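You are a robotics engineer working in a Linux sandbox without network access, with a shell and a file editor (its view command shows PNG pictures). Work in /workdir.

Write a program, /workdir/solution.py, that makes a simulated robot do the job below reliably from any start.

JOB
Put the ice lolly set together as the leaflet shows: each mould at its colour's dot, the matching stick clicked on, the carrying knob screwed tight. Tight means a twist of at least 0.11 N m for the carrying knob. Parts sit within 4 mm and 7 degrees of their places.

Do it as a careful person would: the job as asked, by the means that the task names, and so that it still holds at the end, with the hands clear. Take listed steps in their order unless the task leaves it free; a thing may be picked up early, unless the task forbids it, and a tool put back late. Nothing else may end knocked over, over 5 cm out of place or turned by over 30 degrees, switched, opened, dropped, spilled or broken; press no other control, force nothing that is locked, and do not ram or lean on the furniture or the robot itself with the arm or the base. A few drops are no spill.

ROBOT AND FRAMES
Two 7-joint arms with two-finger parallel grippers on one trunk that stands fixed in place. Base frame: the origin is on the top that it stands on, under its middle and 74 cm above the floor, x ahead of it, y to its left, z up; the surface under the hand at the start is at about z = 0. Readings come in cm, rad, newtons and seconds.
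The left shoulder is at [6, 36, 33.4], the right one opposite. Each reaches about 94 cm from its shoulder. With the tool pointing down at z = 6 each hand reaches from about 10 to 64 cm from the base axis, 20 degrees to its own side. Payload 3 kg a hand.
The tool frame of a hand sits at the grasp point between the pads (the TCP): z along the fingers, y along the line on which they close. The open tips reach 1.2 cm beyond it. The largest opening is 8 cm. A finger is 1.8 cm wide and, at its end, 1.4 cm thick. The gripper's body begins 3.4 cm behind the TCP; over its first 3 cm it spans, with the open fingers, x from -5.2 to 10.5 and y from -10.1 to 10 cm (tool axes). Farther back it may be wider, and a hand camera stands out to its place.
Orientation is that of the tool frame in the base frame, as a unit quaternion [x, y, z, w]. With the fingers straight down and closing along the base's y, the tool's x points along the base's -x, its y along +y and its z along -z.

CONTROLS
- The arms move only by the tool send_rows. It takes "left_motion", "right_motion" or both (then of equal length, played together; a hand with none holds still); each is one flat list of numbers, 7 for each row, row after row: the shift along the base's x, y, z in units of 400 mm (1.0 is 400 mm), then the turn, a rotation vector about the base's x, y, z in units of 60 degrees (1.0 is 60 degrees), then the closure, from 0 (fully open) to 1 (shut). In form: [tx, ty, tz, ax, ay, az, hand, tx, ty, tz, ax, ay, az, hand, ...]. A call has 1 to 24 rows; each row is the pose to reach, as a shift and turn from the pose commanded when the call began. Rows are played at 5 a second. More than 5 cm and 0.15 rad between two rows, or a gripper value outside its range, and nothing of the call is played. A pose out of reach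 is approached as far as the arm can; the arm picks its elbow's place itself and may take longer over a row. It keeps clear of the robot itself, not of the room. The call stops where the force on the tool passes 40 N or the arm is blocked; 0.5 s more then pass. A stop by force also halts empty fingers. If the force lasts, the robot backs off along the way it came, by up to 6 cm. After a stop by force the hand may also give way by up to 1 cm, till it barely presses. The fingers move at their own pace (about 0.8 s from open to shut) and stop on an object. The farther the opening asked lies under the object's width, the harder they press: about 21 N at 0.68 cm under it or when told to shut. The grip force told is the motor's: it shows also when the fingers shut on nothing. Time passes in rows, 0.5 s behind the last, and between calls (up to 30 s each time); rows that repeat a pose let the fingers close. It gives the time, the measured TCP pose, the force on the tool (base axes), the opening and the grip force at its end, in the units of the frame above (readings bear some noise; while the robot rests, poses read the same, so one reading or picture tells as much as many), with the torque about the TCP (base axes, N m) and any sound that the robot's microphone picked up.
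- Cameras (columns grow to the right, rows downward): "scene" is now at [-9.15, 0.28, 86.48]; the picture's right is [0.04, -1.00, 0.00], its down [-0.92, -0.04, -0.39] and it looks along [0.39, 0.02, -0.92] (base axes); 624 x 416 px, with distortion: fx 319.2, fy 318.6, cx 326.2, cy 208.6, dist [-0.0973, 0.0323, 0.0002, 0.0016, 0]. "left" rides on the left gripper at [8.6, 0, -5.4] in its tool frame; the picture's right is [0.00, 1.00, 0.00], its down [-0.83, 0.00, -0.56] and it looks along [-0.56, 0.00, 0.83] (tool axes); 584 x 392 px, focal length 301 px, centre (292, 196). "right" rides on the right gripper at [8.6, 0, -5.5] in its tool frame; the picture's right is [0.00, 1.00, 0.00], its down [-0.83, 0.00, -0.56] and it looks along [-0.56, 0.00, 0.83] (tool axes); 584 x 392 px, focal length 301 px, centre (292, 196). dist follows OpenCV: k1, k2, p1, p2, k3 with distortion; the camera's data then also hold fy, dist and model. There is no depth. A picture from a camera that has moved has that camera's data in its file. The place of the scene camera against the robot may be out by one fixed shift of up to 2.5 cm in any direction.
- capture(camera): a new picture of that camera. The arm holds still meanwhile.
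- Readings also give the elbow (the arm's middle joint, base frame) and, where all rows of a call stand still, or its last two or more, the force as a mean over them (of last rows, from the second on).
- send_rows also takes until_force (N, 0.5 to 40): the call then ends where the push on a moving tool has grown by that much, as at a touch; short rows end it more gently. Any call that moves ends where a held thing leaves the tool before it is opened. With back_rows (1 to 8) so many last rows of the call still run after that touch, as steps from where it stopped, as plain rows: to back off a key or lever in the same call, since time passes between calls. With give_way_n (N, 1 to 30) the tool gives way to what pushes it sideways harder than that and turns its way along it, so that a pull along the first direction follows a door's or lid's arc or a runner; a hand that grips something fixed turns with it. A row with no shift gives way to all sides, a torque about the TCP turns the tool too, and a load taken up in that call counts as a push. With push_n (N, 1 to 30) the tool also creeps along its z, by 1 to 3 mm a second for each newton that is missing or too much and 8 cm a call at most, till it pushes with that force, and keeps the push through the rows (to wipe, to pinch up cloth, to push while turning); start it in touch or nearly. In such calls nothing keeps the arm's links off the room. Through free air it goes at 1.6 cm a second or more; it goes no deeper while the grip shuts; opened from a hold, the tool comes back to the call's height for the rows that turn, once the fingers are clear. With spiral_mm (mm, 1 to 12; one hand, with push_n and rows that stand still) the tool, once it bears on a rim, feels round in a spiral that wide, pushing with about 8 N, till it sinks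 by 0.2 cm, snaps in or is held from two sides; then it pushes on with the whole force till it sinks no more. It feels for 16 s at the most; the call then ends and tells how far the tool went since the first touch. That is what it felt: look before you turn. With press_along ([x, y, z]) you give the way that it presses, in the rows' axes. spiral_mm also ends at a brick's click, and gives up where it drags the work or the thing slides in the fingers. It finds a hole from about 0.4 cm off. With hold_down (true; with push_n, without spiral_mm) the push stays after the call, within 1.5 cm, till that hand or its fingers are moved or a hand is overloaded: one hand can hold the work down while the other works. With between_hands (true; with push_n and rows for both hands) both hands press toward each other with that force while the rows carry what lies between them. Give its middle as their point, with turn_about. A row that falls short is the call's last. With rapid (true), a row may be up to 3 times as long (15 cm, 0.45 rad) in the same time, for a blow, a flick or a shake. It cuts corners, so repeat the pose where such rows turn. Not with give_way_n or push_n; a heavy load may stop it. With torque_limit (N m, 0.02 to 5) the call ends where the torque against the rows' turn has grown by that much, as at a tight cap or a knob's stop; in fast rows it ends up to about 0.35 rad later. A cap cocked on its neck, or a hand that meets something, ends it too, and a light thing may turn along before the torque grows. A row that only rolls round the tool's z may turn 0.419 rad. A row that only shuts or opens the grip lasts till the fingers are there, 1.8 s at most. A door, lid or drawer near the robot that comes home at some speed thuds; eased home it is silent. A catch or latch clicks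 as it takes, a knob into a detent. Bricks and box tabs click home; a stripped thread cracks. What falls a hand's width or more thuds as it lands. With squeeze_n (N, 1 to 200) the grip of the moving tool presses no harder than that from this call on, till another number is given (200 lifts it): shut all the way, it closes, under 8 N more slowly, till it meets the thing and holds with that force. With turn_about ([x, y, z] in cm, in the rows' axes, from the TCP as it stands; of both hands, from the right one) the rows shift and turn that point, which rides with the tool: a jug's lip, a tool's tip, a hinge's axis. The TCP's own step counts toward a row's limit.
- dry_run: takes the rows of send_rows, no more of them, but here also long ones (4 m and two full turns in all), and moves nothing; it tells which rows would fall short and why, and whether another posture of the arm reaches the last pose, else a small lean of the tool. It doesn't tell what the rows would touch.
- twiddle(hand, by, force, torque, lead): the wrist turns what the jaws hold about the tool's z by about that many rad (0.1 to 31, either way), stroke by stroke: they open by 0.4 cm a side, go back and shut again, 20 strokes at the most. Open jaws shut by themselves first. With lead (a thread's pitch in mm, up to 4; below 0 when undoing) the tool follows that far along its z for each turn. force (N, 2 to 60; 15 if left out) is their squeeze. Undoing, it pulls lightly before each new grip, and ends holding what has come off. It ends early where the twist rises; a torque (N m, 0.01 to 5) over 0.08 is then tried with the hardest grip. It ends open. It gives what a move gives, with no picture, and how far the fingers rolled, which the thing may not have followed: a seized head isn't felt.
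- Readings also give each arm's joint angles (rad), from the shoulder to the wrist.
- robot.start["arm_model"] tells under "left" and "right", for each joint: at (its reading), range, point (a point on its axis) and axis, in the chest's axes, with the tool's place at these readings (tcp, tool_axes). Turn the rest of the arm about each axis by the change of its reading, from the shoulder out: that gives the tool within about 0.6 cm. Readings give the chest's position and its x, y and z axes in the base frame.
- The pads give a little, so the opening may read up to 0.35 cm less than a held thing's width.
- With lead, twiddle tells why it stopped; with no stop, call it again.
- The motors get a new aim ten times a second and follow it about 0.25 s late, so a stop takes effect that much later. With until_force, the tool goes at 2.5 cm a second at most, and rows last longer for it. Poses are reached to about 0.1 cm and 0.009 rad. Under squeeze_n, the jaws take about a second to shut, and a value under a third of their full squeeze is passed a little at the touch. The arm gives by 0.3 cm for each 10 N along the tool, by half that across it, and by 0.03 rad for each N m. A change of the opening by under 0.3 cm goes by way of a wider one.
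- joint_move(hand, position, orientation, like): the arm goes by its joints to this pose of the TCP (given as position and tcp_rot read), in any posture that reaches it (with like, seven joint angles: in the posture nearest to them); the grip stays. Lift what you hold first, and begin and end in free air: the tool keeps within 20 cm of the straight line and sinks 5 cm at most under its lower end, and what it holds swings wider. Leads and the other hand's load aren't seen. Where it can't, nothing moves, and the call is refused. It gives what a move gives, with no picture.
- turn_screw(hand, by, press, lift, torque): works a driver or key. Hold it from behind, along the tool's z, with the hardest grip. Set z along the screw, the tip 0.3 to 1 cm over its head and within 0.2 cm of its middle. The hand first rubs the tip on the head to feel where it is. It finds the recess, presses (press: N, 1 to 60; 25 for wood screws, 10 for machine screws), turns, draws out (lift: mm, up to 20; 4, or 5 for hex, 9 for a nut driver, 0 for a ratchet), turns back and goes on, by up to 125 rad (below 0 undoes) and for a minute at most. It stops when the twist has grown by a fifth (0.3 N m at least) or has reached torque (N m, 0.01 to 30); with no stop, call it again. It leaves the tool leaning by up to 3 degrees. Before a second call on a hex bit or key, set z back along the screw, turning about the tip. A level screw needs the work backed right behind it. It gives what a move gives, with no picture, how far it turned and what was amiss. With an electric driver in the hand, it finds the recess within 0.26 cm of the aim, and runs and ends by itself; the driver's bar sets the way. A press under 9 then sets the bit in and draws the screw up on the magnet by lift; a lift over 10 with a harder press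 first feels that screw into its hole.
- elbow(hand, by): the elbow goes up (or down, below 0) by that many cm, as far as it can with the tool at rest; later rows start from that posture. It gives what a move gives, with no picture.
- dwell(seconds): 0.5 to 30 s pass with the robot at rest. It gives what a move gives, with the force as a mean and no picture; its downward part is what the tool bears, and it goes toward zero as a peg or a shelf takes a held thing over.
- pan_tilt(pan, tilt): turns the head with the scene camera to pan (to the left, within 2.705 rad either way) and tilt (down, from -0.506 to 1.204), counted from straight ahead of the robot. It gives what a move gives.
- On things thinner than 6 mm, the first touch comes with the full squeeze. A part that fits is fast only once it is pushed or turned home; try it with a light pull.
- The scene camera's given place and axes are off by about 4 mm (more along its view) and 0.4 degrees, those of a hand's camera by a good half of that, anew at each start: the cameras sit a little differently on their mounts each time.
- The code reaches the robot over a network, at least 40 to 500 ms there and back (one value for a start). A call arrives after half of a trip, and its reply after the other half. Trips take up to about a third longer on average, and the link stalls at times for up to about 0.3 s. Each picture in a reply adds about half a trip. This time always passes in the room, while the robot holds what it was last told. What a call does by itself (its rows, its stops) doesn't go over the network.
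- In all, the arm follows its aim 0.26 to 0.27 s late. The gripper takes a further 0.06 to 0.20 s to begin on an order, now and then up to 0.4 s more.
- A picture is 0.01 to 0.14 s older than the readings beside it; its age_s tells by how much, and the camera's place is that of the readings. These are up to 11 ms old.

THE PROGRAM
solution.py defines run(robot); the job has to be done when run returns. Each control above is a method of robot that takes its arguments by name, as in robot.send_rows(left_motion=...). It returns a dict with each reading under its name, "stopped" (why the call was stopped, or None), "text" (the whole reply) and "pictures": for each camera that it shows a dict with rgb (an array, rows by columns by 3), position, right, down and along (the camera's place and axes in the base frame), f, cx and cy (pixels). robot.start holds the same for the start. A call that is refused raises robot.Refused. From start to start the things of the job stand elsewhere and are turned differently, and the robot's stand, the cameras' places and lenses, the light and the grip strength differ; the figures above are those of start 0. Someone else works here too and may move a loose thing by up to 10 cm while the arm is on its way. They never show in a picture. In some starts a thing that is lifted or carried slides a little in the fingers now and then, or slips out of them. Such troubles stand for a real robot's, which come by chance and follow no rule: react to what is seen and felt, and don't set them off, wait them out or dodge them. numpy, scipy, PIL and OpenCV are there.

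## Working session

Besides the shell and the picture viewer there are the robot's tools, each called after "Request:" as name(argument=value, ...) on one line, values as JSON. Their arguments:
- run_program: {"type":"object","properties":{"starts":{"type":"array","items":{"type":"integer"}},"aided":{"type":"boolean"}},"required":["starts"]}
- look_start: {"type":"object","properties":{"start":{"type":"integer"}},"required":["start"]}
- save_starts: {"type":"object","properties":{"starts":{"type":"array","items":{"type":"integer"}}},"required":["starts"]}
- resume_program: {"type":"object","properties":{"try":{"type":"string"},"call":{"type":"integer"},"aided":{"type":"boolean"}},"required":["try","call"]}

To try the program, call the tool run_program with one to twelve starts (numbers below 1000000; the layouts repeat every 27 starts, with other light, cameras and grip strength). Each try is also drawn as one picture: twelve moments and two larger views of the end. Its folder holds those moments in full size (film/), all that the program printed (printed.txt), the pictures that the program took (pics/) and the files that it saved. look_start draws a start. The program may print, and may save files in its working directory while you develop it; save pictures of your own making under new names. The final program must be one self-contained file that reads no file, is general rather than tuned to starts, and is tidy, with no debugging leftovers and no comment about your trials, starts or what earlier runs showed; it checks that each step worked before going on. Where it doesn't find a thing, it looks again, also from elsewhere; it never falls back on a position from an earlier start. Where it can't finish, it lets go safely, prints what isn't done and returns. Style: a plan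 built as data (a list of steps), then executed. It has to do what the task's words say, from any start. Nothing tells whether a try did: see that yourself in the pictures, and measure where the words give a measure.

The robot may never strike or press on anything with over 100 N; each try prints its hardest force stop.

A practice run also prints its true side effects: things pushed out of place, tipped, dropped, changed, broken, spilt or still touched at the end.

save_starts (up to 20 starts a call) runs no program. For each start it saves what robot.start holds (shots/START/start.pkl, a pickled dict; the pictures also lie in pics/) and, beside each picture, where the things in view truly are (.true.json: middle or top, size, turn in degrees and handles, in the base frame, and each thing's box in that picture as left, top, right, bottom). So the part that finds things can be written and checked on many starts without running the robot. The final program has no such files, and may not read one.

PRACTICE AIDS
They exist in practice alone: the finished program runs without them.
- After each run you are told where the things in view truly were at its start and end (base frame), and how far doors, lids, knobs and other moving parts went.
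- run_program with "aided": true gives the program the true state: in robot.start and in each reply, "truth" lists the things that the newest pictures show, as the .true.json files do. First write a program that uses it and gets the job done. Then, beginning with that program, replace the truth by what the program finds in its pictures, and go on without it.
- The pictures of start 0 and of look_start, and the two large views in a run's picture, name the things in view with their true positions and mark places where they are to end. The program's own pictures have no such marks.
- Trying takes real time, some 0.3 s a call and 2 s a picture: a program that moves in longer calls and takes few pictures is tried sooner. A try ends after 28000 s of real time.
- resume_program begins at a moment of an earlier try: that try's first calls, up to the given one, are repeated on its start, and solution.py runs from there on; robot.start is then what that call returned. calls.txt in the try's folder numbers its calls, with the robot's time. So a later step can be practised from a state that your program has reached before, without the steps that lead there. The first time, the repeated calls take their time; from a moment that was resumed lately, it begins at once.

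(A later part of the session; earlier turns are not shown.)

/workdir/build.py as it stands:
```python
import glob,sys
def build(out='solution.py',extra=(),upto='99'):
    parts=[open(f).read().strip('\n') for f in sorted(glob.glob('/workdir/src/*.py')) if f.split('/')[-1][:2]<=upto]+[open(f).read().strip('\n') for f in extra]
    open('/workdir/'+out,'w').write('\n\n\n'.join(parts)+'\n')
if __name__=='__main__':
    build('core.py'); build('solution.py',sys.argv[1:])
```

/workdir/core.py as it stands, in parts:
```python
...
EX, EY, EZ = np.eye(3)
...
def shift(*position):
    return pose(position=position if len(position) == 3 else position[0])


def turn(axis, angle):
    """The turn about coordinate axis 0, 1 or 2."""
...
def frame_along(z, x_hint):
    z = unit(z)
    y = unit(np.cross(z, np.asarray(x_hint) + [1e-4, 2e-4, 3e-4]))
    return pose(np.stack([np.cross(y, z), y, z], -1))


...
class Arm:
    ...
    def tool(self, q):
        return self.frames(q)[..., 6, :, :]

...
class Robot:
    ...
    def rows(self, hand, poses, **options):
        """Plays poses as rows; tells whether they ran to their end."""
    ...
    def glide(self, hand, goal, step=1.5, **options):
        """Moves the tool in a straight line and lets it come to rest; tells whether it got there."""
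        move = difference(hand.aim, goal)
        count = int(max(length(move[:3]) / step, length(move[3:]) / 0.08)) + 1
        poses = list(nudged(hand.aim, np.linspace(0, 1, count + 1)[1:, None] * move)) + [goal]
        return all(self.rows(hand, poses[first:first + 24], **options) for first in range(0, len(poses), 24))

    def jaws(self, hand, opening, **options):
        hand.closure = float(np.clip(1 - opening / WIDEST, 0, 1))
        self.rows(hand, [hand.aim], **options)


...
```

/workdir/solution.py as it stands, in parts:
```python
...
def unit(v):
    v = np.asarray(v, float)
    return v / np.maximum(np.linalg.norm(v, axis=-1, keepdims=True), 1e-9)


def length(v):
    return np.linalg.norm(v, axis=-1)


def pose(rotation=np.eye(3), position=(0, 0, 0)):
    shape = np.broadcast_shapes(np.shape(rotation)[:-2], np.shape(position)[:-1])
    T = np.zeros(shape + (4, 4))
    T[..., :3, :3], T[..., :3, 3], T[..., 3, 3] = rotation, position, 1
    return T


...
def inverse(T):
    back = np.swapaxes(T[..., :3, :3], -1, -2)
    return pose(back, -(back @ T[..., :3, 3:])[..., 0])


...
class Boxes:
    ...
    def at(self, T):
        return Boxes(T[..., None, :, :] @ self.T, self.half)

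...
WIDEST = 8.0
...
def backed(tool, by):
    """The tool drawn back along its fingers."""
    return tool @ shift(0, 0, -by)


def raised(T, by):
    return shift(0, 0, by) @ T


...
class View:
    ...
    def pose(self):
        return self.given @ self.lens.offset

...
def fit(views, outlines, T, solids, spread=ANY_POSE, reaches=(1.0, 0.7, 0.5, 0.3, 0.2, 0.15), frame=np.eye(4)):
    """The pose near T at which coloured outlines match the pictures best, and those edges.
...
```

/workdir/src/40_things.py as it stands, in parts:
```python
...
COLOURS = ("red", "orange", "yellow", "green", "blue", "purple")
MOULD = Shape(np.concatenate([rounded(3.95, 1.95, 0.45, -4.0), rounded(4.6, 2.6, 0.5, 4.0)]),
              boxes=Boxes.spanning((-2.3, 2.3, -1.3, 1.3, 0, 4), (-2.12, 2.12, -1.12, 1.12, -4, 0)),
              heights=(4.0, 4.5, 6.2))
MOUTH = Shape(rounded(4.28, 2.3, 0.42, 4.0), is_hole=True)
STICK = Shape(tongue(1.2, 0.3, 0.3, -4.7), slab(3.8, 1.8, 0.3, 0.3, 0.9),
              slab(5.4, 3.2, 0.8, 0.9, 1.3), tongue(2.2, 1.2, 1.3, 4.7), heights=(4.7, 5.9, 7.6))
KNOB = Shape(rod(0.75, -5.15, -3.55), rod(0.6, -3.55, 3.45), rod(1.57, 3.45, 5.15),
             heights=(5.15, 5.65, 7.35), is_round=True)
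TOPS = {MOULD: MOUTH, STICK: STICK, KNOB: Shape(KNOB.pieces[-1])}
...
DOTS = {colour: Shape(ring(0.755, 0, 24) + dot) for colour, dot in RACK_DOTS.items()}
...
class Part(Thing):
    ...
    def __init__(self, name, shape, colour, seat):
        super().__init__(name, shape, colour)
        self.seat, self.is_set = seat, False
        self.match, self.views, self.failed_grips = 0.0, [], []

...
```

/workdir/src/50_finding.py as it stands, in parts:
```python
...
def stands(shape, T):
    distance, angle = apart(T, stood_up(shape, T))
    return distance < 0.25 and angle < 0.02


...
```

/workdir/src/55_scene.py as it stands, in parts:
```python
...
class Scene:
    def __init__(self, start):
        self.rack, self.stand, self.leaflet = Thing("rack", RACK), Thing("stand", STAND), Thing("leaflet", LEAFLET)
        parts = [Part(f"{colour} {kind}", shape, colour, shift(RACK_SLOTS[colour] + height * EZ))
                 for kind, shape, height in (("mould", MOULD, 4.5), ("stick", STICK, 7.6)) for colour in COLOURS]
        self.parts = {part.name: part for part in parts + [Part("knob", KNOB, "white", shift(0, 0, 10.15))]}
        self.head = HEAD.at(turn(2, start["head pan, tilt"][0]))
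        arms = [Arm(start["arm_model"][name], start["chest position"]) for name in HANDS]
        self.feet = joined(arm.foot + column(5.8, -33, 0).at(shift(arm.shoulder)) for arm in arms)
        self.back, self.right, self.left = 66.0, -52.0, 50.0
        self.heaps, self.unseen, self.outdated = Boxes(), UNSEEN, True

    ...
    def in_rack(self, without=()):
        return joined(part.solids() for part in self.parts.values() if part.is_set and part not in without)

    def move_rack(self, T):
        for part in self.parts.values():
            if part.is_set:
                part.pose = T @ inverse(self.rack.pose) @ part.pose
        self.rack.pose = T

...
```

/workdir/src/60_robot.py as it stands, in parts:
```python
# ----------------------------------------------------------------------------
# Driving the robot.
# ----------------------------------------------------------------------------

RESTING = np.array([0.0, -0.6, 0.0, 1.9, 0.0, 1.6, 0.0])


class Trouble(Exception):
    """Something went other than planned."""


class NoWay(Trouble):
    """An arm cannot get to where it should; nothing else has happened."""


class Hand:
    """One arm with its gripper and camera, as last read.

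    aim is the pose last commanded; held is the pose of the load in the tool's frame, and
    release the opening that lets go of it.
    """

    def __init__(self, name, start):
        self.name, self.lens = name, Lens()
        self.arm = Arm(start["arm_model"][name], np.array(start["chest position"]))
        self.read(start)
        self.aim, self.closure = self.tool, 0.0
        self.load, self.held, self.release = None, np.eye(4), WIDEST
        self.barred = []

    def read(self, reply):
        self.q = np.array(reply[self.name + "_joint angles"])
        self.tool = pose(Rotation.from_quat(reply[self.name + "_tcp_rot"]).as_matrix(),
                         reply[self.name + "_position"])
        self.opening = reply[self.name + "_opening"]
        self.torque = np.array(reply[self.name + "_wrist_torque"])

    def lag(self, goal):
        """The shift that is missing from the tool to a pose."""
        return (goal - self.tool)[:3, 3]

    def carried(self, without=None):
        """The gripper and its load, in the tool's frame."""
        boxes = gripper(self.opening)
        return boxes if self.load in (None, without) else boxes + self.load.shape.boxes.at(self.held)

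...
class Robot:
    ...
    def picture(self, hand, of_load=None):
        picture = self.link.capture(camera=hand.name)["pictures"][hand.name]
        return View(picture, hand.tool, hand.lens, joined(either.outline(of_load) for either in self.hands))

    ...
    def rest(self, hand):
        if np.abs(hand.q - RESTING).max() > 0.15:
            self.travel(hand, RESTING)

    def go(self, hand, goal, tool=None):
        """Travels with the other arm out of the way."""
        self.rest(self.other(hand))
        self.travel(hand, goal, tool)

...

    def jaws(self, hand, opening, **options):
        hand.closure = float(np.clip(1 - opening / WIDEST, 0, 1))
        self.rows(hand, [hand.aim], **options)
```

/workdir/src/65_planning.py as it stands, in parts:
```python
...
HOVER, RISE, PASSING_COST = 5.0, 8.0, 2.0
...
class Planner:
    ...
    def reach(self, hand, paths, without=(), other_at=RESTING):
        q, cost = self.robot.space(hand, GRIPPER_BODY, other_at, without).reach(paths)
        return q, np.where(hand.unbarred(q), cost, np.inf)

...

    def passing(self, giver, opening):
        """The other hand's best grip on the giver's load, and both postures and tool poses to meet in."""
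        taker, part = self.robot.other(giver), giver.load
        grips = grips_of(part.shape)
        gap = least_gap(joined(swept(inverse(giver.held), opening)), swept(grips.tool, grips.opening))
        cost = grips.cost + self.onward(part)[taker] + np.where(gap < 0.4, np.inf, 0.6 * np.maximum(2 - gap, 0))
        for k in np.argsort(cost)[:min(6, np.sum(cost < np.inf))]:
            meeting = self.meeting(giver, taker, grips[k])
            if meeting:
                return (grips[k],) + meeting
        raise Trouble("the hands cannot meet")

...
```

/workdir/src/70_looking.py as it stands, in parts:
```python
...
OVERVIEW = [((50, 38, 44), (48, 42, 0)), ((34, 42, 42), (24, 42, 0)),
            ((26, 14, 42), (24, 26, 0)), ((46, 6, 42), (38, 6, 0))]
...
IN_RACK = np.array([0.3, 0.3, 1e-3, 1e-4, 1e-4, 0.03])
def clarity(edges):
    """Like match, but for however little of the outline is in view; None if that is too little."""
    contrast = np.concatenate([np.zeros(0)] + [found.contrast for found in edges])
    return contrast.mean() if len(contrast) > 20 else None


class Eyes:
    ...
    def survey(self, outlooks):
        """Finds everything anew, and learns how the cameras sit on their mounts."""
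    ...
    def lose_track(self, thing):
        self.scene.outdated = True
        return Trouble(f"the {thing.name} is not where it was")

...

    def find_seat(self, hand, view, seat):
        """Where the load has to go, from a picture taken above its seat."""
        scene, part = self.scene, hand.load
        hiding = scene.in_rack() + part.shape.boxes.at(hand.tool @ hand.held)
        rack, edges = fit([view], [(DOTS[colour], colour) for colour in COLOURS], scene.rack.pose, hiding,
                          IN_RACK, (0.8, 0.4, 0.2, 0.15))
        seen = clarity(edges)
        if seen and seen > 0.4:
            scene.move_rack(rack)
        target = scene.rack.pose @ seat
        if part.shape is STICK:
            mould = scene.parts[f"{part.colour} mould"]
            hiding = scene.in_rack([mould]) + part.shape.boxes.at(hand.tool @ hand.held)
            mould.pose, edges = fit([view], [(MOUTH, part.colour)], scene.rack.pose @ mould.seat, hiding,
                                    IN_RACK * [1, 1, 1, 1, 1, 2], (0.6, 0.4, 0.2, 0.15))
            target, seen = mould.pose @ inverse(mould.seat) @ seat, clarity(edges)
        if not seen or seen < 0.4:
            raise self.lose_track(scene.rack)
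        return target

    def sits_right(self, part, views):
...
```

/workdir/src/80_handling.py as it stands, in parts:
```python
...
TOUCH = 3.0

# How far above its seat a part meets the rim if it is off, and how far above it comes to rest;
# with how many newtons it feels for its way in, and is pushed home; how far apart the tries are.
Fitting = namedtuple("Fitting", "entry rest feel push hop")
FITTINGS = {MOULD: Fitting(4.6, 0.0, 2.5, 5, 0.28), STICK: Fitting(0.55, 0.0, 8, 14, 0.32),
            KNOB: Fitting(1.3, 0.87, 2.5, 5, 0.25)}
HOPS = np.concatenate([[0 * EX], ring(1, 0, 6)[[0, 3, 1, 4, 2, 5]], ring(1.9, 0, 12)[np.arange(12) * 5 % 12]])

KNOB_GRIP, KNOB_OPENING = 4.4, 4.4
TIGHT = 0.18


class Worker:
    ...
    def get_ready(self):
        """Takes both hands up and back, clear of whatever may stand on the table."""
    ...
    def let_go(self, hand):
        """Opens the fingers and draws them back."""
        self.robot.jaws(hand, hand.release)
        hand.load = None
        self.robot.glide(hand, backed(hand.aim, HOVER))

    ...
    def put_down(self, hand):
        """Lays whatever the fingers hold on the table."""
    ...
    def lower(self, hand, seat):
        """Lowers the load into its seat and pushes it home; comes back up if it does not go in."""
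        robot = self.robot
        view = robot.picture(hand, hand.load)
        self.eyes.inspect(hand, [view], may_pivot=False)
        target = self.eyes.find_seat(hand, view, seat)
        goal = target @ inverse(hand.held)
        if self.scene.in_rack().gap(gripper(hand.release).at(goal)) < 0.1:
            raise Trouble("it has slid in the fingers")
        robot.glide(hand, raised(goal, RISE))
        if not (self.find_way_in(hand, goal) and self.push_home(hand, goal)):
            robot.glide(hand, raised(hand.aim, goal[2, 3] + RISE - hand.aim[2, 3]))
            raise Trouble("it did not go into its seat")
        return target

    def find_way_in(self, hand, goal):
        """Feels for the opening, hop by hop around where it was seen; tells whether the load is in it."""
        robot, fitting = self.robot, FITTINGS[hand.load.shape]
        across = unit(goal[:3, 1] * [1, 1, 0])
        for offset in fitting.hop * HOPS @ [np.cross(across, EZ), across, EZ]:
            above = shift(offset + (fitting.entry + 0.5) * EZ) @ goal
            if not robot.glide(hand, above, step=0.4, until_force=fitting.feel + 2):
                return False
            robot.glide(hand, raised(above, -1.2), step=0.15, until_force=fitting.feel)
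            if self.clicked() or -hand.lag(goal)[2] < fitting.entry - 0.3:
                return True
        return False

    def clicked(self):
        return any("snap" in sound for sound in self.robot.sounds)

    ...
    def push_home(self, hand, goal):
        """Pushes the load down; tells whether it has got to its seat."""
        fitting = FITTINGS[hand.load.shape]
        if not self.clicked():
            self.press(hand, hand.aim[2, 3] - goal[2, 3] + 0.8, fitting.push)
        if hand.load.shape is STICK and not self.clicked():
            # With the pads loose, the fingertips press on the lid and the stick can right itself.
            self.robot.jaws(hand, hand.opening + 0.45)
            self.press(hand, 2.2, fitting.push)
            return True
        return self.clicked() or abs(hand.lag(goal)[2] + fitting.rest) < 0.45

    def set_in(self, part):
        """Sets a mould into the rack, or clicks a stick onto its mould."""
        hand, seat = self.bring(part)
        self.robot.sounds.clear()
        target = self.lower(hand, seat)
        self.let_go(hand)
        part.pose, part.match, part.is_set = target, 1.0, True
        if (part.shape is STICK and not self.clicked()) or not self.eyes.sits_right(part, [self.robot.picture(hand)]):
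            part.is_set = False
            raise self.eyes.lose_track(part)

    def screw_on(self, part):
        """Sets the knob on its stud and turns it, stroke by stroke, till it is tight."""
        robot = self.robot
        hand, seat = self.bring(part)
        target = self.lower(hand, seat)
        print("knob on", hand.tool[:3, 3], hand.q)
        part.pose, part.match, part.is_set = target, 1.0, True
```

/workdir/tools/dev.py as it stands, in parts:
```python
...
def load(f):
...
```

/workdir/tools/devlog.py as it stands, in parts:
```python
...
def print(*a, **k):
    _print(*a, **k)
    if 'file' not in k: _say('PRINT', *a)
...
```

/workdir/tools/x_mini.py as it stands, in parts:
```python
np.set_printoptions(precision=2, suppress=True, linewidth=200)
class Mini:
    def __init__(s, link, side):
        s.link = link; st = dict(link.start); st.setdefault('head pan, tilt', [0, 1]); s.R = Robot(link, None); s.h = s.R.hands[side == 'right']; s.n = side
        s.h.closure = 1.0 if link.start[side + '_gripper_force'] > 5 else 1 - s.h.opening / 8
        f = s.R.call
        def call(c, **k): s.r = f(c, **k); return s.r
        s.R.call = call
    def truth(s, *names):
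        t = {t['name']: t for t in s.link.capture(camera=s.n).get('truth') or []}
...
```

View /workdir/runs/019_start15/film.png

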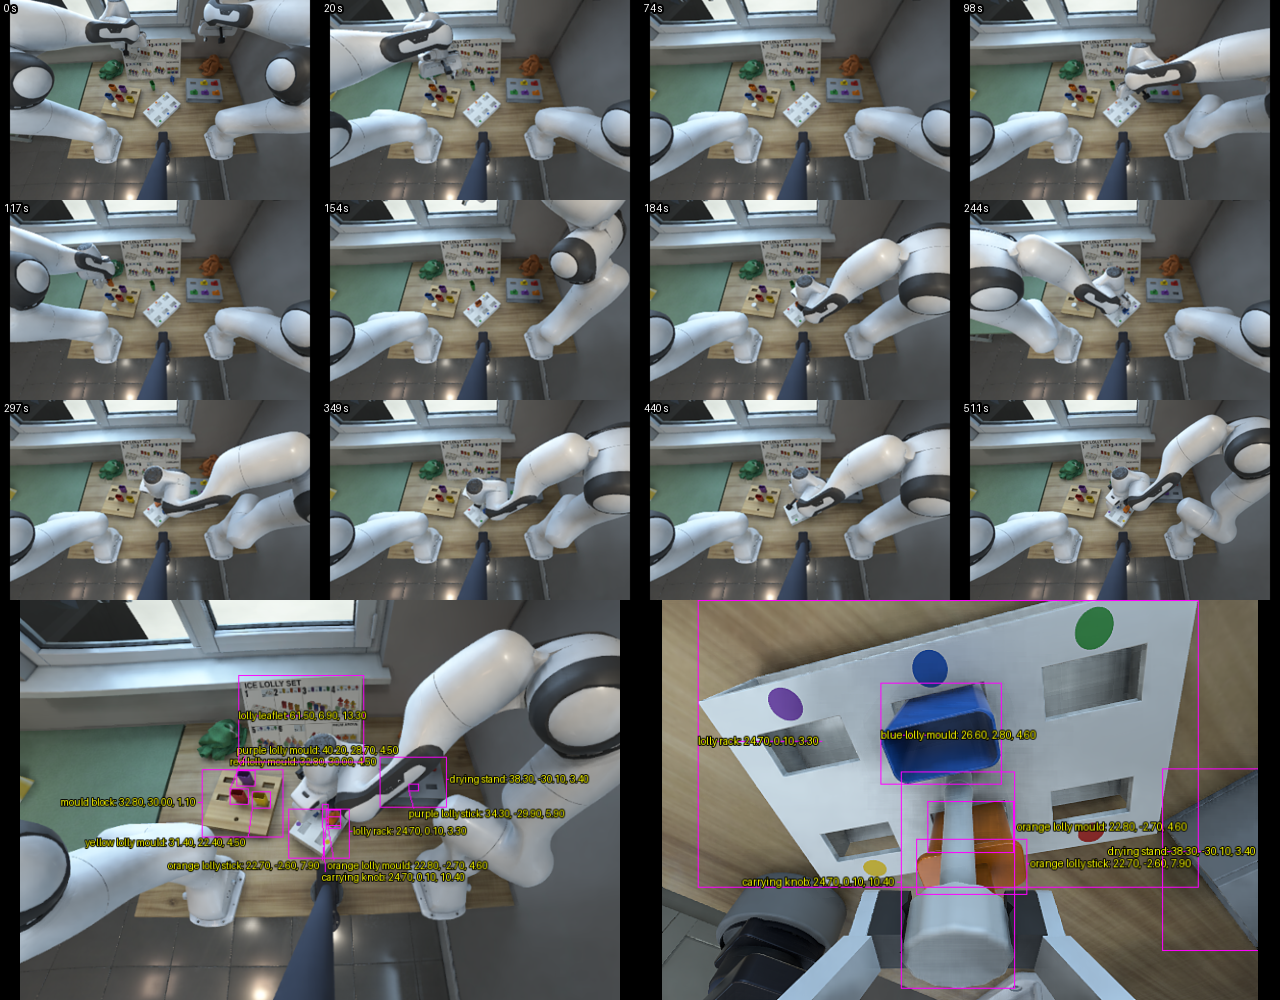

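```bash
cd /workdir && tail -92 runs/019_start15/calls.txt | tr '\n' ';' | cut -c1-2400; echo; grep -n "orange stick\|snap" runs/018_start15/dev.txt | cut -c1-200
```

```text
151 346.6 s send_rows;152 347.1 s capture;153 348.8 s send_rows;154 350.0 s send_rows;155 350.4 s capture;156 351.0 s capture;157 352.3 s send_rows;158 354.6 s send_rows;159 356.6 s send_rows;160 358.7 s send_rows;161 363.5 s send_rows;162 363.9 s capture;163 365.6 s send_rows;164 368.9 s send_rows;165 370.3 s send_rows;166 371.9 s send_rows;167 376.0 s send_rows;168 376.4 s capture;169 378.0 s send_rows;170 381.4 s send_rows;171 382.7 s send_rows;172 384.5 s send_rows;173 389.0 s send_rows;174 389.4 s capture;175 390.9 s send_rows;176 394.2 s send_rows;177 395.6 s send_rows;178 397.2 s send_rows;179 401.4 s send_rows;180 401.8 s capture;181 403.3 s send_rows;182 406.6 s send_rows;183 407.9 s send_rows;184 409.3 s send_rows;185 413.6 s send_rows;186 414.1 s capture;187 415.6 s send_rows;188 419.1 s send_rows;189 420.4 s send_rows;190 421.7 s send_rows;191 425.9 s send_rows;192 426.3 s capture;193 428.4 s send_rows;194 431.7 s send_rows;195 433.0 s send_rows;196 435.1 s send_rows;197 439.4 s send_rows;198 439.8 s capture;199 441.4 s send_rows;200 444.9 s send_rows;201 446.3 s send_rows;202 448.5 s send_rows;203 453.8 s send_rows;204 454.1 s capture;205 456.5 s send_rows;206 459.8 s send_rows;207 461.2 s send_rows;208 463.1 s send_rows;209 464.6 s send_rows;210 465.0 s capture;211 466.6 s send_rows;212 470.6 s send_rows;213 471.9 s send_rows;214 473.4 s send_rows;215 475.4 s send_rows;216 475.9 s capture;217 478.0 s send_rows;218 478.5 s capture;219 480.6 s send_rows;220 481.1 s capture;221 484.0 s send_rows;222 484.5 s capture;223 486.6 s send_rows;224 487.0 s capture;225 489.2 s send_rows;226 489.7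 s capture;227 491.7 s send_rows;228 492.2 s capture;229 494.3 s send_rows;230 494.8 s capture;231 496.9 s send_rows;232 497.4 s capture;233 499.5 s send_rows;234 500.0 s capture;235 502.1 s send_rows;236 502.5 s capture;237 504.7 s send_rows;238 505.1 s capture;239 507.3 s send_rows;240 507.8 s capture;241 510.0 s send_rows;242 510.3 s capture;

92:[78 198s] pick orange stick left z3.3 w1.2 p0 s0.0 k0 q[ 1.29  1.07 -0.16  0.88  0.15  1.21 -0.47] (11.7s)
100:[85 225s] refit orange stick 0.95 moved [-0.02 -0.09  0.11 -0.01 -0.01 -0.01] ERR [ 0.   -0.05 -0.03] tilt 0/0 yaw 0 (0.1s)
108:[92 239s] inspect orange stick 0.94 held [0.1  0.   3.34] z[-0.  0. -1.] ERR [-0.01  0.01  0.01] tilt 0/0 yaw 0 (0.1s)
112:[95 246s] inspect orange stick 0.79 held [0.09 0.   3.34] z[-0.  0. -1.] ERR [ 0.01 -0.    0.02] tilt 0/0 yaw 0 (0.1s)
116:[98 255s]    send_rows left [27.42  2.55 11.03] o 1.13 F [-0.3, -0.8, 6.2] Tz 0.02 {'until_force': 8}  HEARD snap  
120:[101 259s] sits_right orange stick True off [0.06 0.07 0.  ] ERR [-0.01  0.03 -0.1 ] tilt 0/0 yaw 0 (0.1s)
```

```bash
cd /workdir && cat > /tmp/x.py <<'EOF'
def run(link):
    m = Mini(link, 'right'); R, h = m.R, m.h
    def room():
        return m.r["right joints allow a turn about the tool's z of"]
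    def state(tag):
        k, r = m.truth('carrying knob', 'lolly rack')
        print(tag, h.tool[:3, 3], 'q7', round(h.q[6], 2), 'T', m.r['right_wrist_torque'][2], 'F', m.r['right_wrist_force'], 'o', h.opening, 'K', k[0][2], k[1], 'R', r[1], 'rel', (r[1] - k[1]) % 360, (m.r['stopped'] or '')[:40], m.r.get('heard') or '')
    def roll(by, step, down=0, **o):
        n = int(np.ceil(abs(by) / step))
        return R.rows(h, [h.aim @ turn(2, by * k / n) @ shift(0, 0, down * k / n) for k in range(1, n + 1)], **o)
    R.jaws(h, 4.4); state('start')
    k, = m.truth('carrying knob')
    place = np.array(k[0]) + [0, 0, 4.6]
    def regrip():
        R.jaws(h, 4.4)
        by = np.floor((-room()[1] - 0.2) / (np.pi / 6)) * np.pi / 6
        if by > 0: roll(-by, 0.41)
        R.glide(h, shift(place) @ frame_along(-EZ, h.aim[:3, 0]))
        R.jaws(h, 0)
    regrip()
    R.rows(h, [h.aim @ shift(0, 0, 0.3)] * 2); state('pressed')
    ok = roll(3.3, 0.3, 0.2, torque_limit=0.1); state('stroke')
    regrip()
    for k in range(30):
        R.rows(h, [h.aim @ turn(2, 0.06)] + [h.aim @ turn(2, 0.12)] * 4, push_n=12); state(f'step {k}')
        if m.r.get('heard'): break
        if k % 8 == 7:
            R.jaws(h, 4.4); state('open'); R.glide(h, shift(place) @ frame_along(-EZ, h.aim[:3, 0])); R.jaws(h, 0)
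EOF
./py build.py tools/x_mini.py /tmp/x.py
```

```text
(no output)
```

Request:
resume_program(try="019_start15", call=198, aided=true)

```text
start 15: the program ran to its end; ended at 556 s after 87 calls; force stops 0; side effects: il knob is still touched; picture: runs/020_start15/film.png
truly, at the start (base frame, cm): lolly rack middle [24.6, 0.4, 3.2], turned -47.0 degrees; red lolly mould middle [32.8, 30.0, 4.5], turned -100.0 degrees; orange lolly mould middle [41.6, 36.3, 4.5], turned -100.0 degrees; yellow lolly mould middle [31.4, 22.4, 4.5], turned -100.0 degrees; green lolly mould middle [43.0, 7.1, 4.0], turned 26.0 degrees; blue lolly mould middle [34.3, 37.7, 4.5], turned -100.0 degrees; purple lolly mould middle [40.2, 28.7, 4.5], turned -100.0 degrees; red lolly stick middle [41.9, -38.2, 5.9], turned -94.0 degrees; orange lolly stick middle [33.9, -37.7, 5.9], turned -94.0 degrees; yellow lolly stick middle [42.3, -30.4, 5.9], turned -94.0 degrees; green lolly stick middle [34.8, -22.1, 5.9], turned -94.0 degrees; blue lolly stick middle [48.2, -7.9, 2.9], turned 5.0 degrees; purple lolly stick middle [34.3, -29.9, 5.9], turned -94.0 degrees; carrying knob middle [25.5, 31.4, 5.7], turned 80.0 degrees; lolly leaflet middle [61.5, 6.9, 13.3], turned -89.0 degrees; orange t-shirt middle [61.8, -40.3, 3.6]
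truly, at the end (base frame, cm): lolly rack middle [24.5, 0.0, 3.2], turned -101.0 degrees; red lolly mould middle [32.8, 30.0, 4.5], turned -100.0 degrees; orange lolly mould middle [27.8, -0.7, 4.5], turned 78.0 degrees; yellow lolly mould middle [31.4, 22.4, 4.5], turned -100.0 degrees; green lolly mould middle [43.0, 7.1, 4.0], turned 26.0 degrees; blue lolly mould middle [21.3, 0.7, 4.5], turned 79.0 degrees; purple lolly mould middle [40.2, 28.7, 4.5], turned -100.0 degrees; orange lolly stick middle [27.8, -0.7, 7.8], turned -102.0 degrees; blue lolly stick middle [48.2, -7.9, 2.9], turned 5.0 degrees; carrying knob middle [24.5, 0.0, 10.3], turned 169.0 degrees; mould block middle [32.8, 30.0, 1.1], turned -100.0 degrees; second window handle middle [77.9, 40.6, 63.7], turned to 0.0 degrees (shut 0.0, open 90.0); drying stand middle [38.3, -30.1, 3.4], turned -94.0 degrees; lolly leaflet middle [61.5, 6.9, 13.3], turned -89.0 degrees
truly, parts that move: second window handle turns from 0 (shut) to 90 (open) degrees: 0 at the start, 0 to 0 on the way, 0 at the end
  
step 8 [24.54  0.06 14.6 ] q7 -2.09 T 0.05 F [-2.2, -4.3, 12.4] o 3.07 K 10.3 -163.0 R -100.0 rel 63.0  
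step 9 [24.55  0.08 14.6 ] q7 -1.96 T 0.09 F [-1.3, -4.0, 11.7] o 3.07 K 10.3 -170.0 R -100.0 rel 70.0  
step 10 [24.57  0.1  14.61] q7 -1.84 T 0.11 F [-2.4, -5.2, 14.1] o 3.07 K 10.3 -177.0 R -100.0 rel 77.0  
step 11 [24.57  0.1  14.61] q7 -1.73 T 0.19 F [-0.9, -3.2, 13.2] o 3.07 K 10.3 176.0 R -100.0 rel 84.0  
step 12 [24.58  0.11 14.6 ] q7 -1.61 T 0.54 F [-1.5, -2.3, 10.1] o 3.07 K 10.3 171.0 R -100.0 rel 89.0  
step 13 [24.57  0.1  14.53] q7 -1.49 T 0.41 F [0.3, -2.0, 12.2] o 3.05 K 10.3 171.0 R -100.0 rel 89.0  
step 14 [24.57  0.1  14.49] q7 -1.38 T 0.64 F [-1.9, -2.5, 12.9] o 3.05 K 10.3 171.0 R -100.0 rel 89.0  
step 15 [24.59  0.15 14.44] q7 -1.26 T 0.61 F [-2.9, -2.8, 13.8] o 3.05 K 10.3 170.0 R -100.0 rel 90.0  
open [24.58  0.14 14.44] q7 -1.26 T -0.01 F [-1.4, -0.2, 0.0] o 4.42 K 10.3 171.0 R -100.0 rel 89.0  
step 16 [24.47  0.07 14.48] q7 -1.15 T 0.48 F [-2.6, -2.4, 12.7] o 3.01 K 10.3 170.0 R -100.0 rel 90.0  
step 17 [24.48  0.08 14.45] q7 -1.02 T 0.7 F [-1.0, -2.4, 10.5] o 3.04 K 10.3 170.0 R -100.0 rel 90.0  
step 18 [24.48  0.12 14.41] q7 -0.91 T 0.52 F [-0.8, -0.4, 9.7] o 3.04 K 10.3 170.0 R -100.0 rel 90.0  
step 19 [24.49  0.14 14.38] q7 -0.79 T 0.58 F [-1.9, 1.1, 12.3] o 3.04 K 10.3 170.0 R -100.0 rel 90.0  
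step 20 [24.51  0.12 14.36] q7 -0.68 T 0.62 F [-1.2, -0.6, 10.6] o 3.05 K 10.3 170.0 R -100.0 rel 90.0  
step 21 [24.53  0.17 14.33] q7 -0.55 T 0.42 F [1.3, -1.7, 11.9] o 3.05 K 10.3 170.0 R -100.0 rel 90.0  
step 22 [24.55  0.13 14.3 ] q7 -0.44 T 0.65 F [0.5, 1.2, 11.5] o 3.04 K 10.3 170.0 R -100.0 rel 90.0  
step 23 [24.57  0.15 14.26] q7 -0.3 T 0.48 F [1.5, 0.9, 11.6] o 3.06 K 10.3 170.0 R -100.0 rel 90.0  
open [24.56  0.14 14.25] q7 -0.3 T -0.02 F [-0.6, 0.4, -0.4] o 4.47 K 10.3 170.0 R -100.0 rel 90.0  
step 24 [24.49 -0.03 14.42] q7 -0.19 T 0.47 F [-1.6, -2.5, 14.5] o 3.01 K 10.3 170.0 R -101.0 rel 89.0  
step 25 [24.5   0.02 14.39] q7 -0.07 T 0.68 F [-1.4, 1.6, 9.9] o 3.01 K 10.3 170.0 R -101.0 rel 89.0  
step 26 [24.48 -0.05 14.37] q7 0.05 T 0.53 F [-1.0, -1.3, 11.8] o 3.01 K 10.3 170.0 R -101.0 rel 89.0  
step 27 [24.5  -0.03 14.34] q7 0.16 T 0.62 F [-2.6, 1.2, 12.6] o 3.01 K 10.3 170.0 R -101.0 rel 89.0  
step 28 [24.49 -0.04 14.32] q7 0.29 T 0.54 F [-2.0, -0.7, 11.0] o 3.02 K 10.3 170.0 R -101.0 rel 89.0  
step 29 [24.53 -0.02 14.28] q7 0.41 T 0.42 F [-0.5, -2.2, 13.1] o 3.02 K 10.3 169.0 R -101.0 rel 90.0
```

```bash
cd /workdir && head -14 runs/020_start15/printed.txt | cut -c1-260
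```

```text
start [24.64  0.01 14.76] q7 1.89 T -0.01 F [0.0, 0.2, 0.0] o 4.44 K 10.4 87.0 R -100.0 rel 173.0  
pressed [24.68  0.13 14.98] q7 -3.31 T -0.03 F [-3.3, 1.3, 5.7] o 3.06 K 10.4 87.0 R -100.0 rel 173.0  
stroke [24.6   0.06 14.87] q7 -0.04 T -0.05 F [-3.5, -6.3, 9.7] o 3.06 K 10.3 -102.0 R -100.0 rel 2.0  
step 0 [24.64  0.11 14.86] q7 -3.06 T -0.02 F [-1.8, -4.4, 11.1] o 3.02 K 10.3 -108.0 R -100.0 rel 8.0  
step 1 [24.65  0.11 14.86] q7 -2.93 T -0.01 F [-2.8, -4.4, 12.8] o 3.02 K 10.3 -115.0 R -100.0 rel 15.0  
step 2 [24.65  0.11 14.85] q7 -2.82 T -0.02 F [-2.7, -3.4, 11.2] o 3.02 K 10.3 -122.0 R -100.0 rel 22.0  
step 3 [24.66  0.12 14.85] q7 -2.69 T -0.01 F [-3.2, -3.2, 11.1] o 3.02 K 10.3 -129.0 R -100.0 rel 29.0  
step 4 [24.65  0.12 14.85] q7 -2.57 T 0.01 F [-2.0, -3.1, 11.0] o 3.02 K 10.3 -136.0 R -100.0 rel 36.0  
step 5 [24.66  0.13 14.84] q7 -2.45 T 0.0 F [-2.6, -3.0, 11.0] o 3.02 K 10.3 -143.0 R -100.0 rel 43.0  
step 6 [24.66  0.13 14.84] q7 -2.33 T 0.03 F [-3.1, -6.2, 14.6] o 3.02 K 10.3 -150.0 R -100.0 rel 50.0  
step 7 [24.66  0.13 14.84] q7 -2.21 T 0.0 F [-3.7, -3.2, 11.8] o 3.02 K 10.3 -157.0 R -100.0 rel 57.0  
open [24.66  0.12 14.83] q7 -2.22 T 0.0 F [-0.6, -0.1, -0.7] o 4.43 K 10.3 -157.0 R -100.0 rel 57.0  
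step 8 [24.54  0.06 14.6 ] q7 -2.09 T 0.05 F [-2.2, -4.3, 12.4] o 3.07 K 10.3 -163.0 R -100.0 rel 63.0  
step 9 [24.55  0.08 14.6 ] q7 -1.96 T 0.09 F [-1.3, -4.0, 11.7] o 3.07 K 10.3 -170.0 R -100.0 rel 70.0  
```

```bash
cd /workdir && python3 - <<'EOF'
import re
def sub(path, old, new):
    s = open(path).read(); assert s.count(old) == 1, (path, old, s.count(old)); open(path, 'w').write(s.replace(old, new))

sub('src/40_things.py', 'heights=(5.15, 5.65, 7.35), is_round=True)', 'heights=(5.15, 5.65, 7.35, 11.0), is_round=True)')
sub('src/55_scene.py', 'shift(0, 0, 10.15))]}', 'shift(0, 0, 11.0))]}')
sub('src/50_finding.py', 'return distance < 0.25 and angle < 0.02', 'return distance < 0.3 and angle < 0.045')

sub('src/60_robot.py', '''    def jaws(self, hand, opening, **options):
        hand.closure = float(np.clip(1 - opening / WIDEST, 0, 1))
        self.rows(hand, [hand.aim], **options)''', '''    def roll(self, hand, angle, advance=0.0, **options):
        """Turns the tool clockwise about its own axis while it goes ahead along it."""
        shares = np.linspace(0, 1, int(abs(angle) / 0.3) + 2)[1:]
        return self.rows(hand, hand.aim @ turn(2, angle * shares) @ shift(np.outer(shares, advance * EZ)), **options)

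    def jaws(self, hand, opening, **options):
        hand.closure = float(np.clip(1 - opening / WIDEST, 0, 1))
        self.rows(hand, [hand.aim], **options)''')
sub('src/60_robot.py', '''    def carried(self, without=None):''', '''    def room_to_roll(self):
        """How far the last joint lets the tool turn anticlockwise and clockwise."""
        return (self.q[6] - self.arm.low[6], self.arm.high[6] - self.q[6])[::int(self.arm.mirror)]

    def carried(self, without=None):''')

sub('src/65_planning.py', '''    def passing(self, giver, opening):''', '''    def from_above(self, part, point):
        """The best hand to come straight down on a point with, and the posture and pose to hover in."""
        tools = shift(point) @ turn(1, np.pi) @ turn(2, np.arange(12) * np.pi / 6)
        options = []
        for hand in self.robot.hands:
            q, cost = self.reach(hand, np.stack([tools, backed(tools, HOVER)], 1), [part])
            options += zip(cost + 0.1 * length(q - hand.q), [hand] * len(q), q, backed(tools, HOVER))
        best = min(options, key=lambda option: option[0])
        if best[0] == np.inf:
            raise NoWay("no arm reaches it from above")
        return best[1:]

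    def passing(self, giver, opening):''')

s = open('src/80_handling.py').read()
s = s.replace('''# How far above its seat a part meets the rim if it is off, and how far above it comes to rest;
# with how many newtons it feels for its way in, and is pushed home; how far apart the tries are.
Fitting = namedtuple("Fitting", "entry rest feel push hop")
FITTINGS = {MOULD: Fitting(4.6, 0.0, 2.5, 5, 0.28), STICK: Fitting(0.55, 0.0, 8, 14, 0.32),
            KNOB: Fitting(1.3, 0.87, 2.5, 5, 0.25)}''', '''# How far above its seat a part meets the rim if it is off; with how many newtons it feels
# for its way in, and is pushed home; how far apart the tries are.
Fitting = namedtuple("Fitting", "entry feel push hop")
FITTINGS = {MOULD: Fitting(4.6, 2.5, 5, 0.28), STICK: Fitting(0.55, 8, 14, 0.32), KNOB: Fitting(0.45, 2.5, 4, 0.17)}''')
s = s.replace('''KNOB_GRIP, KNOB_OPENING = 4.4, 4.4
TIGHT = 0.18
''', '''KNOB_GRIP, KNOB_WIDTH, KNOB_FLATS = 4.55, 3.05, np.pi / 6
THREAD_PITCH, SCREWED_DOWN = 0.125, 10.3
TIGHT = 0.2
''')
s = s.replace('''        robot.glide(hand, raised(goal, RISE))
        if not (self.find_way_in''', '''        robot.glide(hand, raised(goal, RISE))
        if hand.load.shape is KNOB:
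            goal = self.feel_for_stud(hand, goal)
        if not (self.find_way_in''')
s = s.replace('''    def find_way_in(self, hand, goal):''', '''    def feel_for_stud(self, hand, goal):
        """Touches the stud's top with the rim of the knob's foot; gives the goal at its true height."""
        fitting = FITTINGS[KNOB]
        above = shift(0.5 * unit(goal[:3, 1] * [1, 1, 0]) + (fitting.entry + 0.7) * EZ) @ goal
        self.robot.glide(hand, above, step=0.4, until_force=fitting.feel + 2)
        self.robot.glide(hand, raised(above, -1.4), step=0.15, until_force=fitting.feel)
        error = -hand.lag(goal)[2] - fitting.entry
        self.robot.glide(hand, raised(hand.aim, 0.6 if abs(error) < 0.5 else RISE))
        if abs(error) >= 0.5:
            raise Trouble("the stud was not felt where it should be")
        return raised(goal, error)

    def find_way_in(self, hand, goal):''')
s = s.replace('''            if self.clicked() or -hand.lag(goal)[2] < fitting.entry - 0.3:''', '''            if self.clicked() or -hand.lag(goal)[2] < fitting.entry - 0.25:''')
s = s.replace('''        return self.clicked() or abs(hand.lag(goal)[2] + fitting.rest) < 0.45
''', '''        if hand.load.shape is KNOB:
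            axis = shift((hand.aim @ hand.held)[:3, 3])
            self.robot.glide(hand, axis @ turn(2, -min(0.8, hand.room_to_roll()[1] - 0.05)) @ inverse(axis) @ hand.aim)
        return self.clicked() or abs(hand.lag(goal)[2]) < 0.45
''')
s = s.replace('"""Sets a mould into the rack, or clicks a stick onto its mould."""', '"""Sets a mould into the rack, clicks a stick onto its mould, or starts the knob on its thread."""')
s = s[:s.index('    def screw_on')] + '''    def tighten(self, knob):
        """Turns the knob stroke by stroke.  A push holds the light rack still meanwhile."""
        robot = self.robot
        if self.scene.outdated:
            self.eyes.survey(OVERVIEW)
        hand, posture, tool = self.planner.from_above(knob, knob.pose[:3, 3] + KNOB_GRIP * EZ)
        hand.release = KNOB_WIDTH + 1.5
        robot.jaws(hand, hand.release)
        robot.go(hand, posture, tool)
        self.eyes.find_rack_again(robot.picture(hand), self.scene.in_rack())
        for _ in range(16):
            head = shift(knob.pose[:3, 3] + KNOB_GRIP * EZ)
            robot.roll(hand, -max(0, (hand.room_to_roll()[0] - 0.2) // KNOB_FLATS) * KNOB_FLATS)
            if robot.glide(hand, head @ frame_along(-EZ, hand.aim[:3, 0]), step=0.8, until_force=TOUCH):
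                robot.jaws(hand, 0)
            if abs(hand.opening - KNOB_WIDTH) > 0.25:
                break
            knob.is_tight = self.stroke(hand, knob)
            robot.jaws(hand, hand.release)
            if knob.is_tight:
                break
        self.let_go(hand)
        if not knob.is_tight:
            raise self.eyes.lose_track(knob)

    def stroke(self, hand, knob):
        """Turns the knob as far as the wrist goes; tells whether it is down and tight."""
        robot, before = self.robot, hand.q[6]
        angle = hand.room_to_roll()[1] - 0.4
        robot.glide(hand, raised(hand.aim, -0.3))
        ran_free = robot.roll(hand, angle, 0.08 + THREAD_PITCH * angle / (2 * np.pi), torque_limit=TIGHT)
        height = knob.pose[2, 3] - THREAD_PITCH * abs(hand.q[6] - before) / (2 * np.pi)
        knob.pose = raised(knob.pose, max(height, SCREWED_DOWN) - knob.pose[2, 3])
        if ran_free:
            return False
        robot.rows(hand, [raised(hand.aim, -0.2) @ turn(2, 0.06)] + [raised(hand.aim, -0.2) @ turn(2, 0.12)] * 4)
        return hand.torque[2] > TIGHT and height < SCREWED_DOWN + 0.3

    def withdraw(self):
        """Lays down whatever is still held and takes the hands away."""
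        for hand in self.robot.hands:
            with contextlib.suppress(Trouble):
                if hand.load:
                    self.put_down(hand)
                self.robot.rest(hand)
'''
open('src/80_handling.py', 'w').write(s)

sub('src/70_looking.py', '''        hiding = scene.in_rack() + part.shape.boxes.at(hand.tool @ hand.held)
        rack, edges = fit([view], [(DOTS[colour], colour) for colour in COLOURS], scene.rack.pose, hiding,
                          IN_RACK, (0.8, 0.4, 0.2, 0.15))
        seen = clarity(edges)
        if seen and seen > 0.4:
            scene.move_rack(rack)
        target = scene.rack.pose @ seat
        if part.shape is STICK:
            mould = scene.parts[f"{part.colour} mould"]
            hiding = scene.in_rack([mould]) + part.shape.boxes.at(hand.tool @ hand.held)
            mould.pose, edges = fit([view], [(MOUTH, part.colour)], scene.rack.pose @ mould.seat, hiding,
                                    IN_RACK * [1, 1, 1, 1, 1, 2], (0.6, 0.4, 0.2, 0.15))
            target, seen = mould.pose @ inverse(mould.seat) @ seat, clarity(edges)
        if not seen or seen < 0.4:
            raise self.lose_track(scene.rack)
        return target
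''', '''        load = part.shape.boxes.at(hand.tool @ hand.held)
        if part.shape is not STICK:
            self.find_rack_again(view, scene.in_rack() + load)
            return scene.rack.pose @ seat
        with contextlib.suppress(Trouble):
            self.find_rack_again(view, scene.in_rack() + load)
        mould = scene.parts[f"{part.colour} mould"]
        mould.pose, edges = fit([view], [(MOUTH, part.colour)], scene.rack.pose @ mould.seat,
                                scene.in_rack([mould]) + load, IN_RACK * [1, 1, 1, 1, 1, 2], (0.6, 0.4, 0.2, 0.15))
        if (clarity(edges) or 0) < 0.4:
            raise self.lose_track(mould)
        return mould.pose @ inverse(mould.seat) @ seat
''')
sub('src/70_looking.py', '''    def find_seat(self, hand, view, seat):''', '''    def find_rack_again(self, view, hiding):
        """Updates the rack's pose from its dots in one picture."""
        rack, edges = fit([view], [(DOTS[colour], colour) for colour in COLOURS], self.scene.rack.pose, hiding,
                          IN_RACK, (0.8, 0.4, 0.2, 0.15))
        if (clarity(edges) or 0) < 0.4:
            raise self.lose_track(self.scene.rack)
        self.scene.move_rack(rack)

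    def find_seat(self, hand, view, seat):''')
sub('src/40_things.py', 'self.seat, self.is_set = seat, False', 'self.seat, self.is_set, self.is_tight = seat, False, False')

open('src/90_plan.py', 'w').write('''# ----------------------------------------------------------------------------
# The job.
# ----------------------------------------------------------------------------

# A step works on a part till that part has the state named; first the parts in needs have to be set.
Step = namedtuple("Step", "text action part state needs")

LEAFLET_ORDER = ("yellow", "orange", "red", "purple", "blue", "green")
PLAN = ([Step(f"set the {colour} mould at its dot", Worker.set_in, f"{colour} mould", "is_set", [])
         for colour in LEAFLET_ORDER]
        + [Step(f"click the {colour} stick on", Worker.set_in, f"{colour} stick", "is_set", [f"{colour} mould"])
           for colour in LEAFLET_ORDER]
        + [Step("start the carrying knob on its stud", Worker.set_in, "knob", "is_set", []),
           Step("screw the carrying knob tight", Worker.tighten, "knob", "is_tight", ["knob"])])
ATTEMPTS, ROUNDS = 5, 1


def is_done(step, parts):
    return getattr(parts[step.part], step.state)


def carry_out(step, worker):
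    """Tries a step until it has been seen to work."""
    parts = worker.scene.parts
    for _ in range(ATTEMPTS):
        if is_done(step, parts) or not all(parts[name].is_set for name in step.needs):
            return
        try:
            step.action(worker, parts[step.part])
        except Trouble as trouble:
            print(f"Trying to {step.text}: {trouble}.")
    if not is_done(step, parts):
        worker.withdraw()


def run(robot):
    worker = Worker(robot)
    with contextlib.suppress(Trouble):
        worker.get_ready()
    for _ in range(ROUNDS):
        for step in PLAN:
            carry_out(step, worker)
    worker.withdraw()
    undone = [step.text for step in PLAN if not is_done(step, worker.scene.parts)]
    print("Not done: " + "; ".join(undone) + "." if undone else "The lolly set is put together.")
''')
EOF
./py build.py tools/devlog.py && python3 -c "import ast;ast.parse(open('solution.py').read())"
```

```text
(no output)
```

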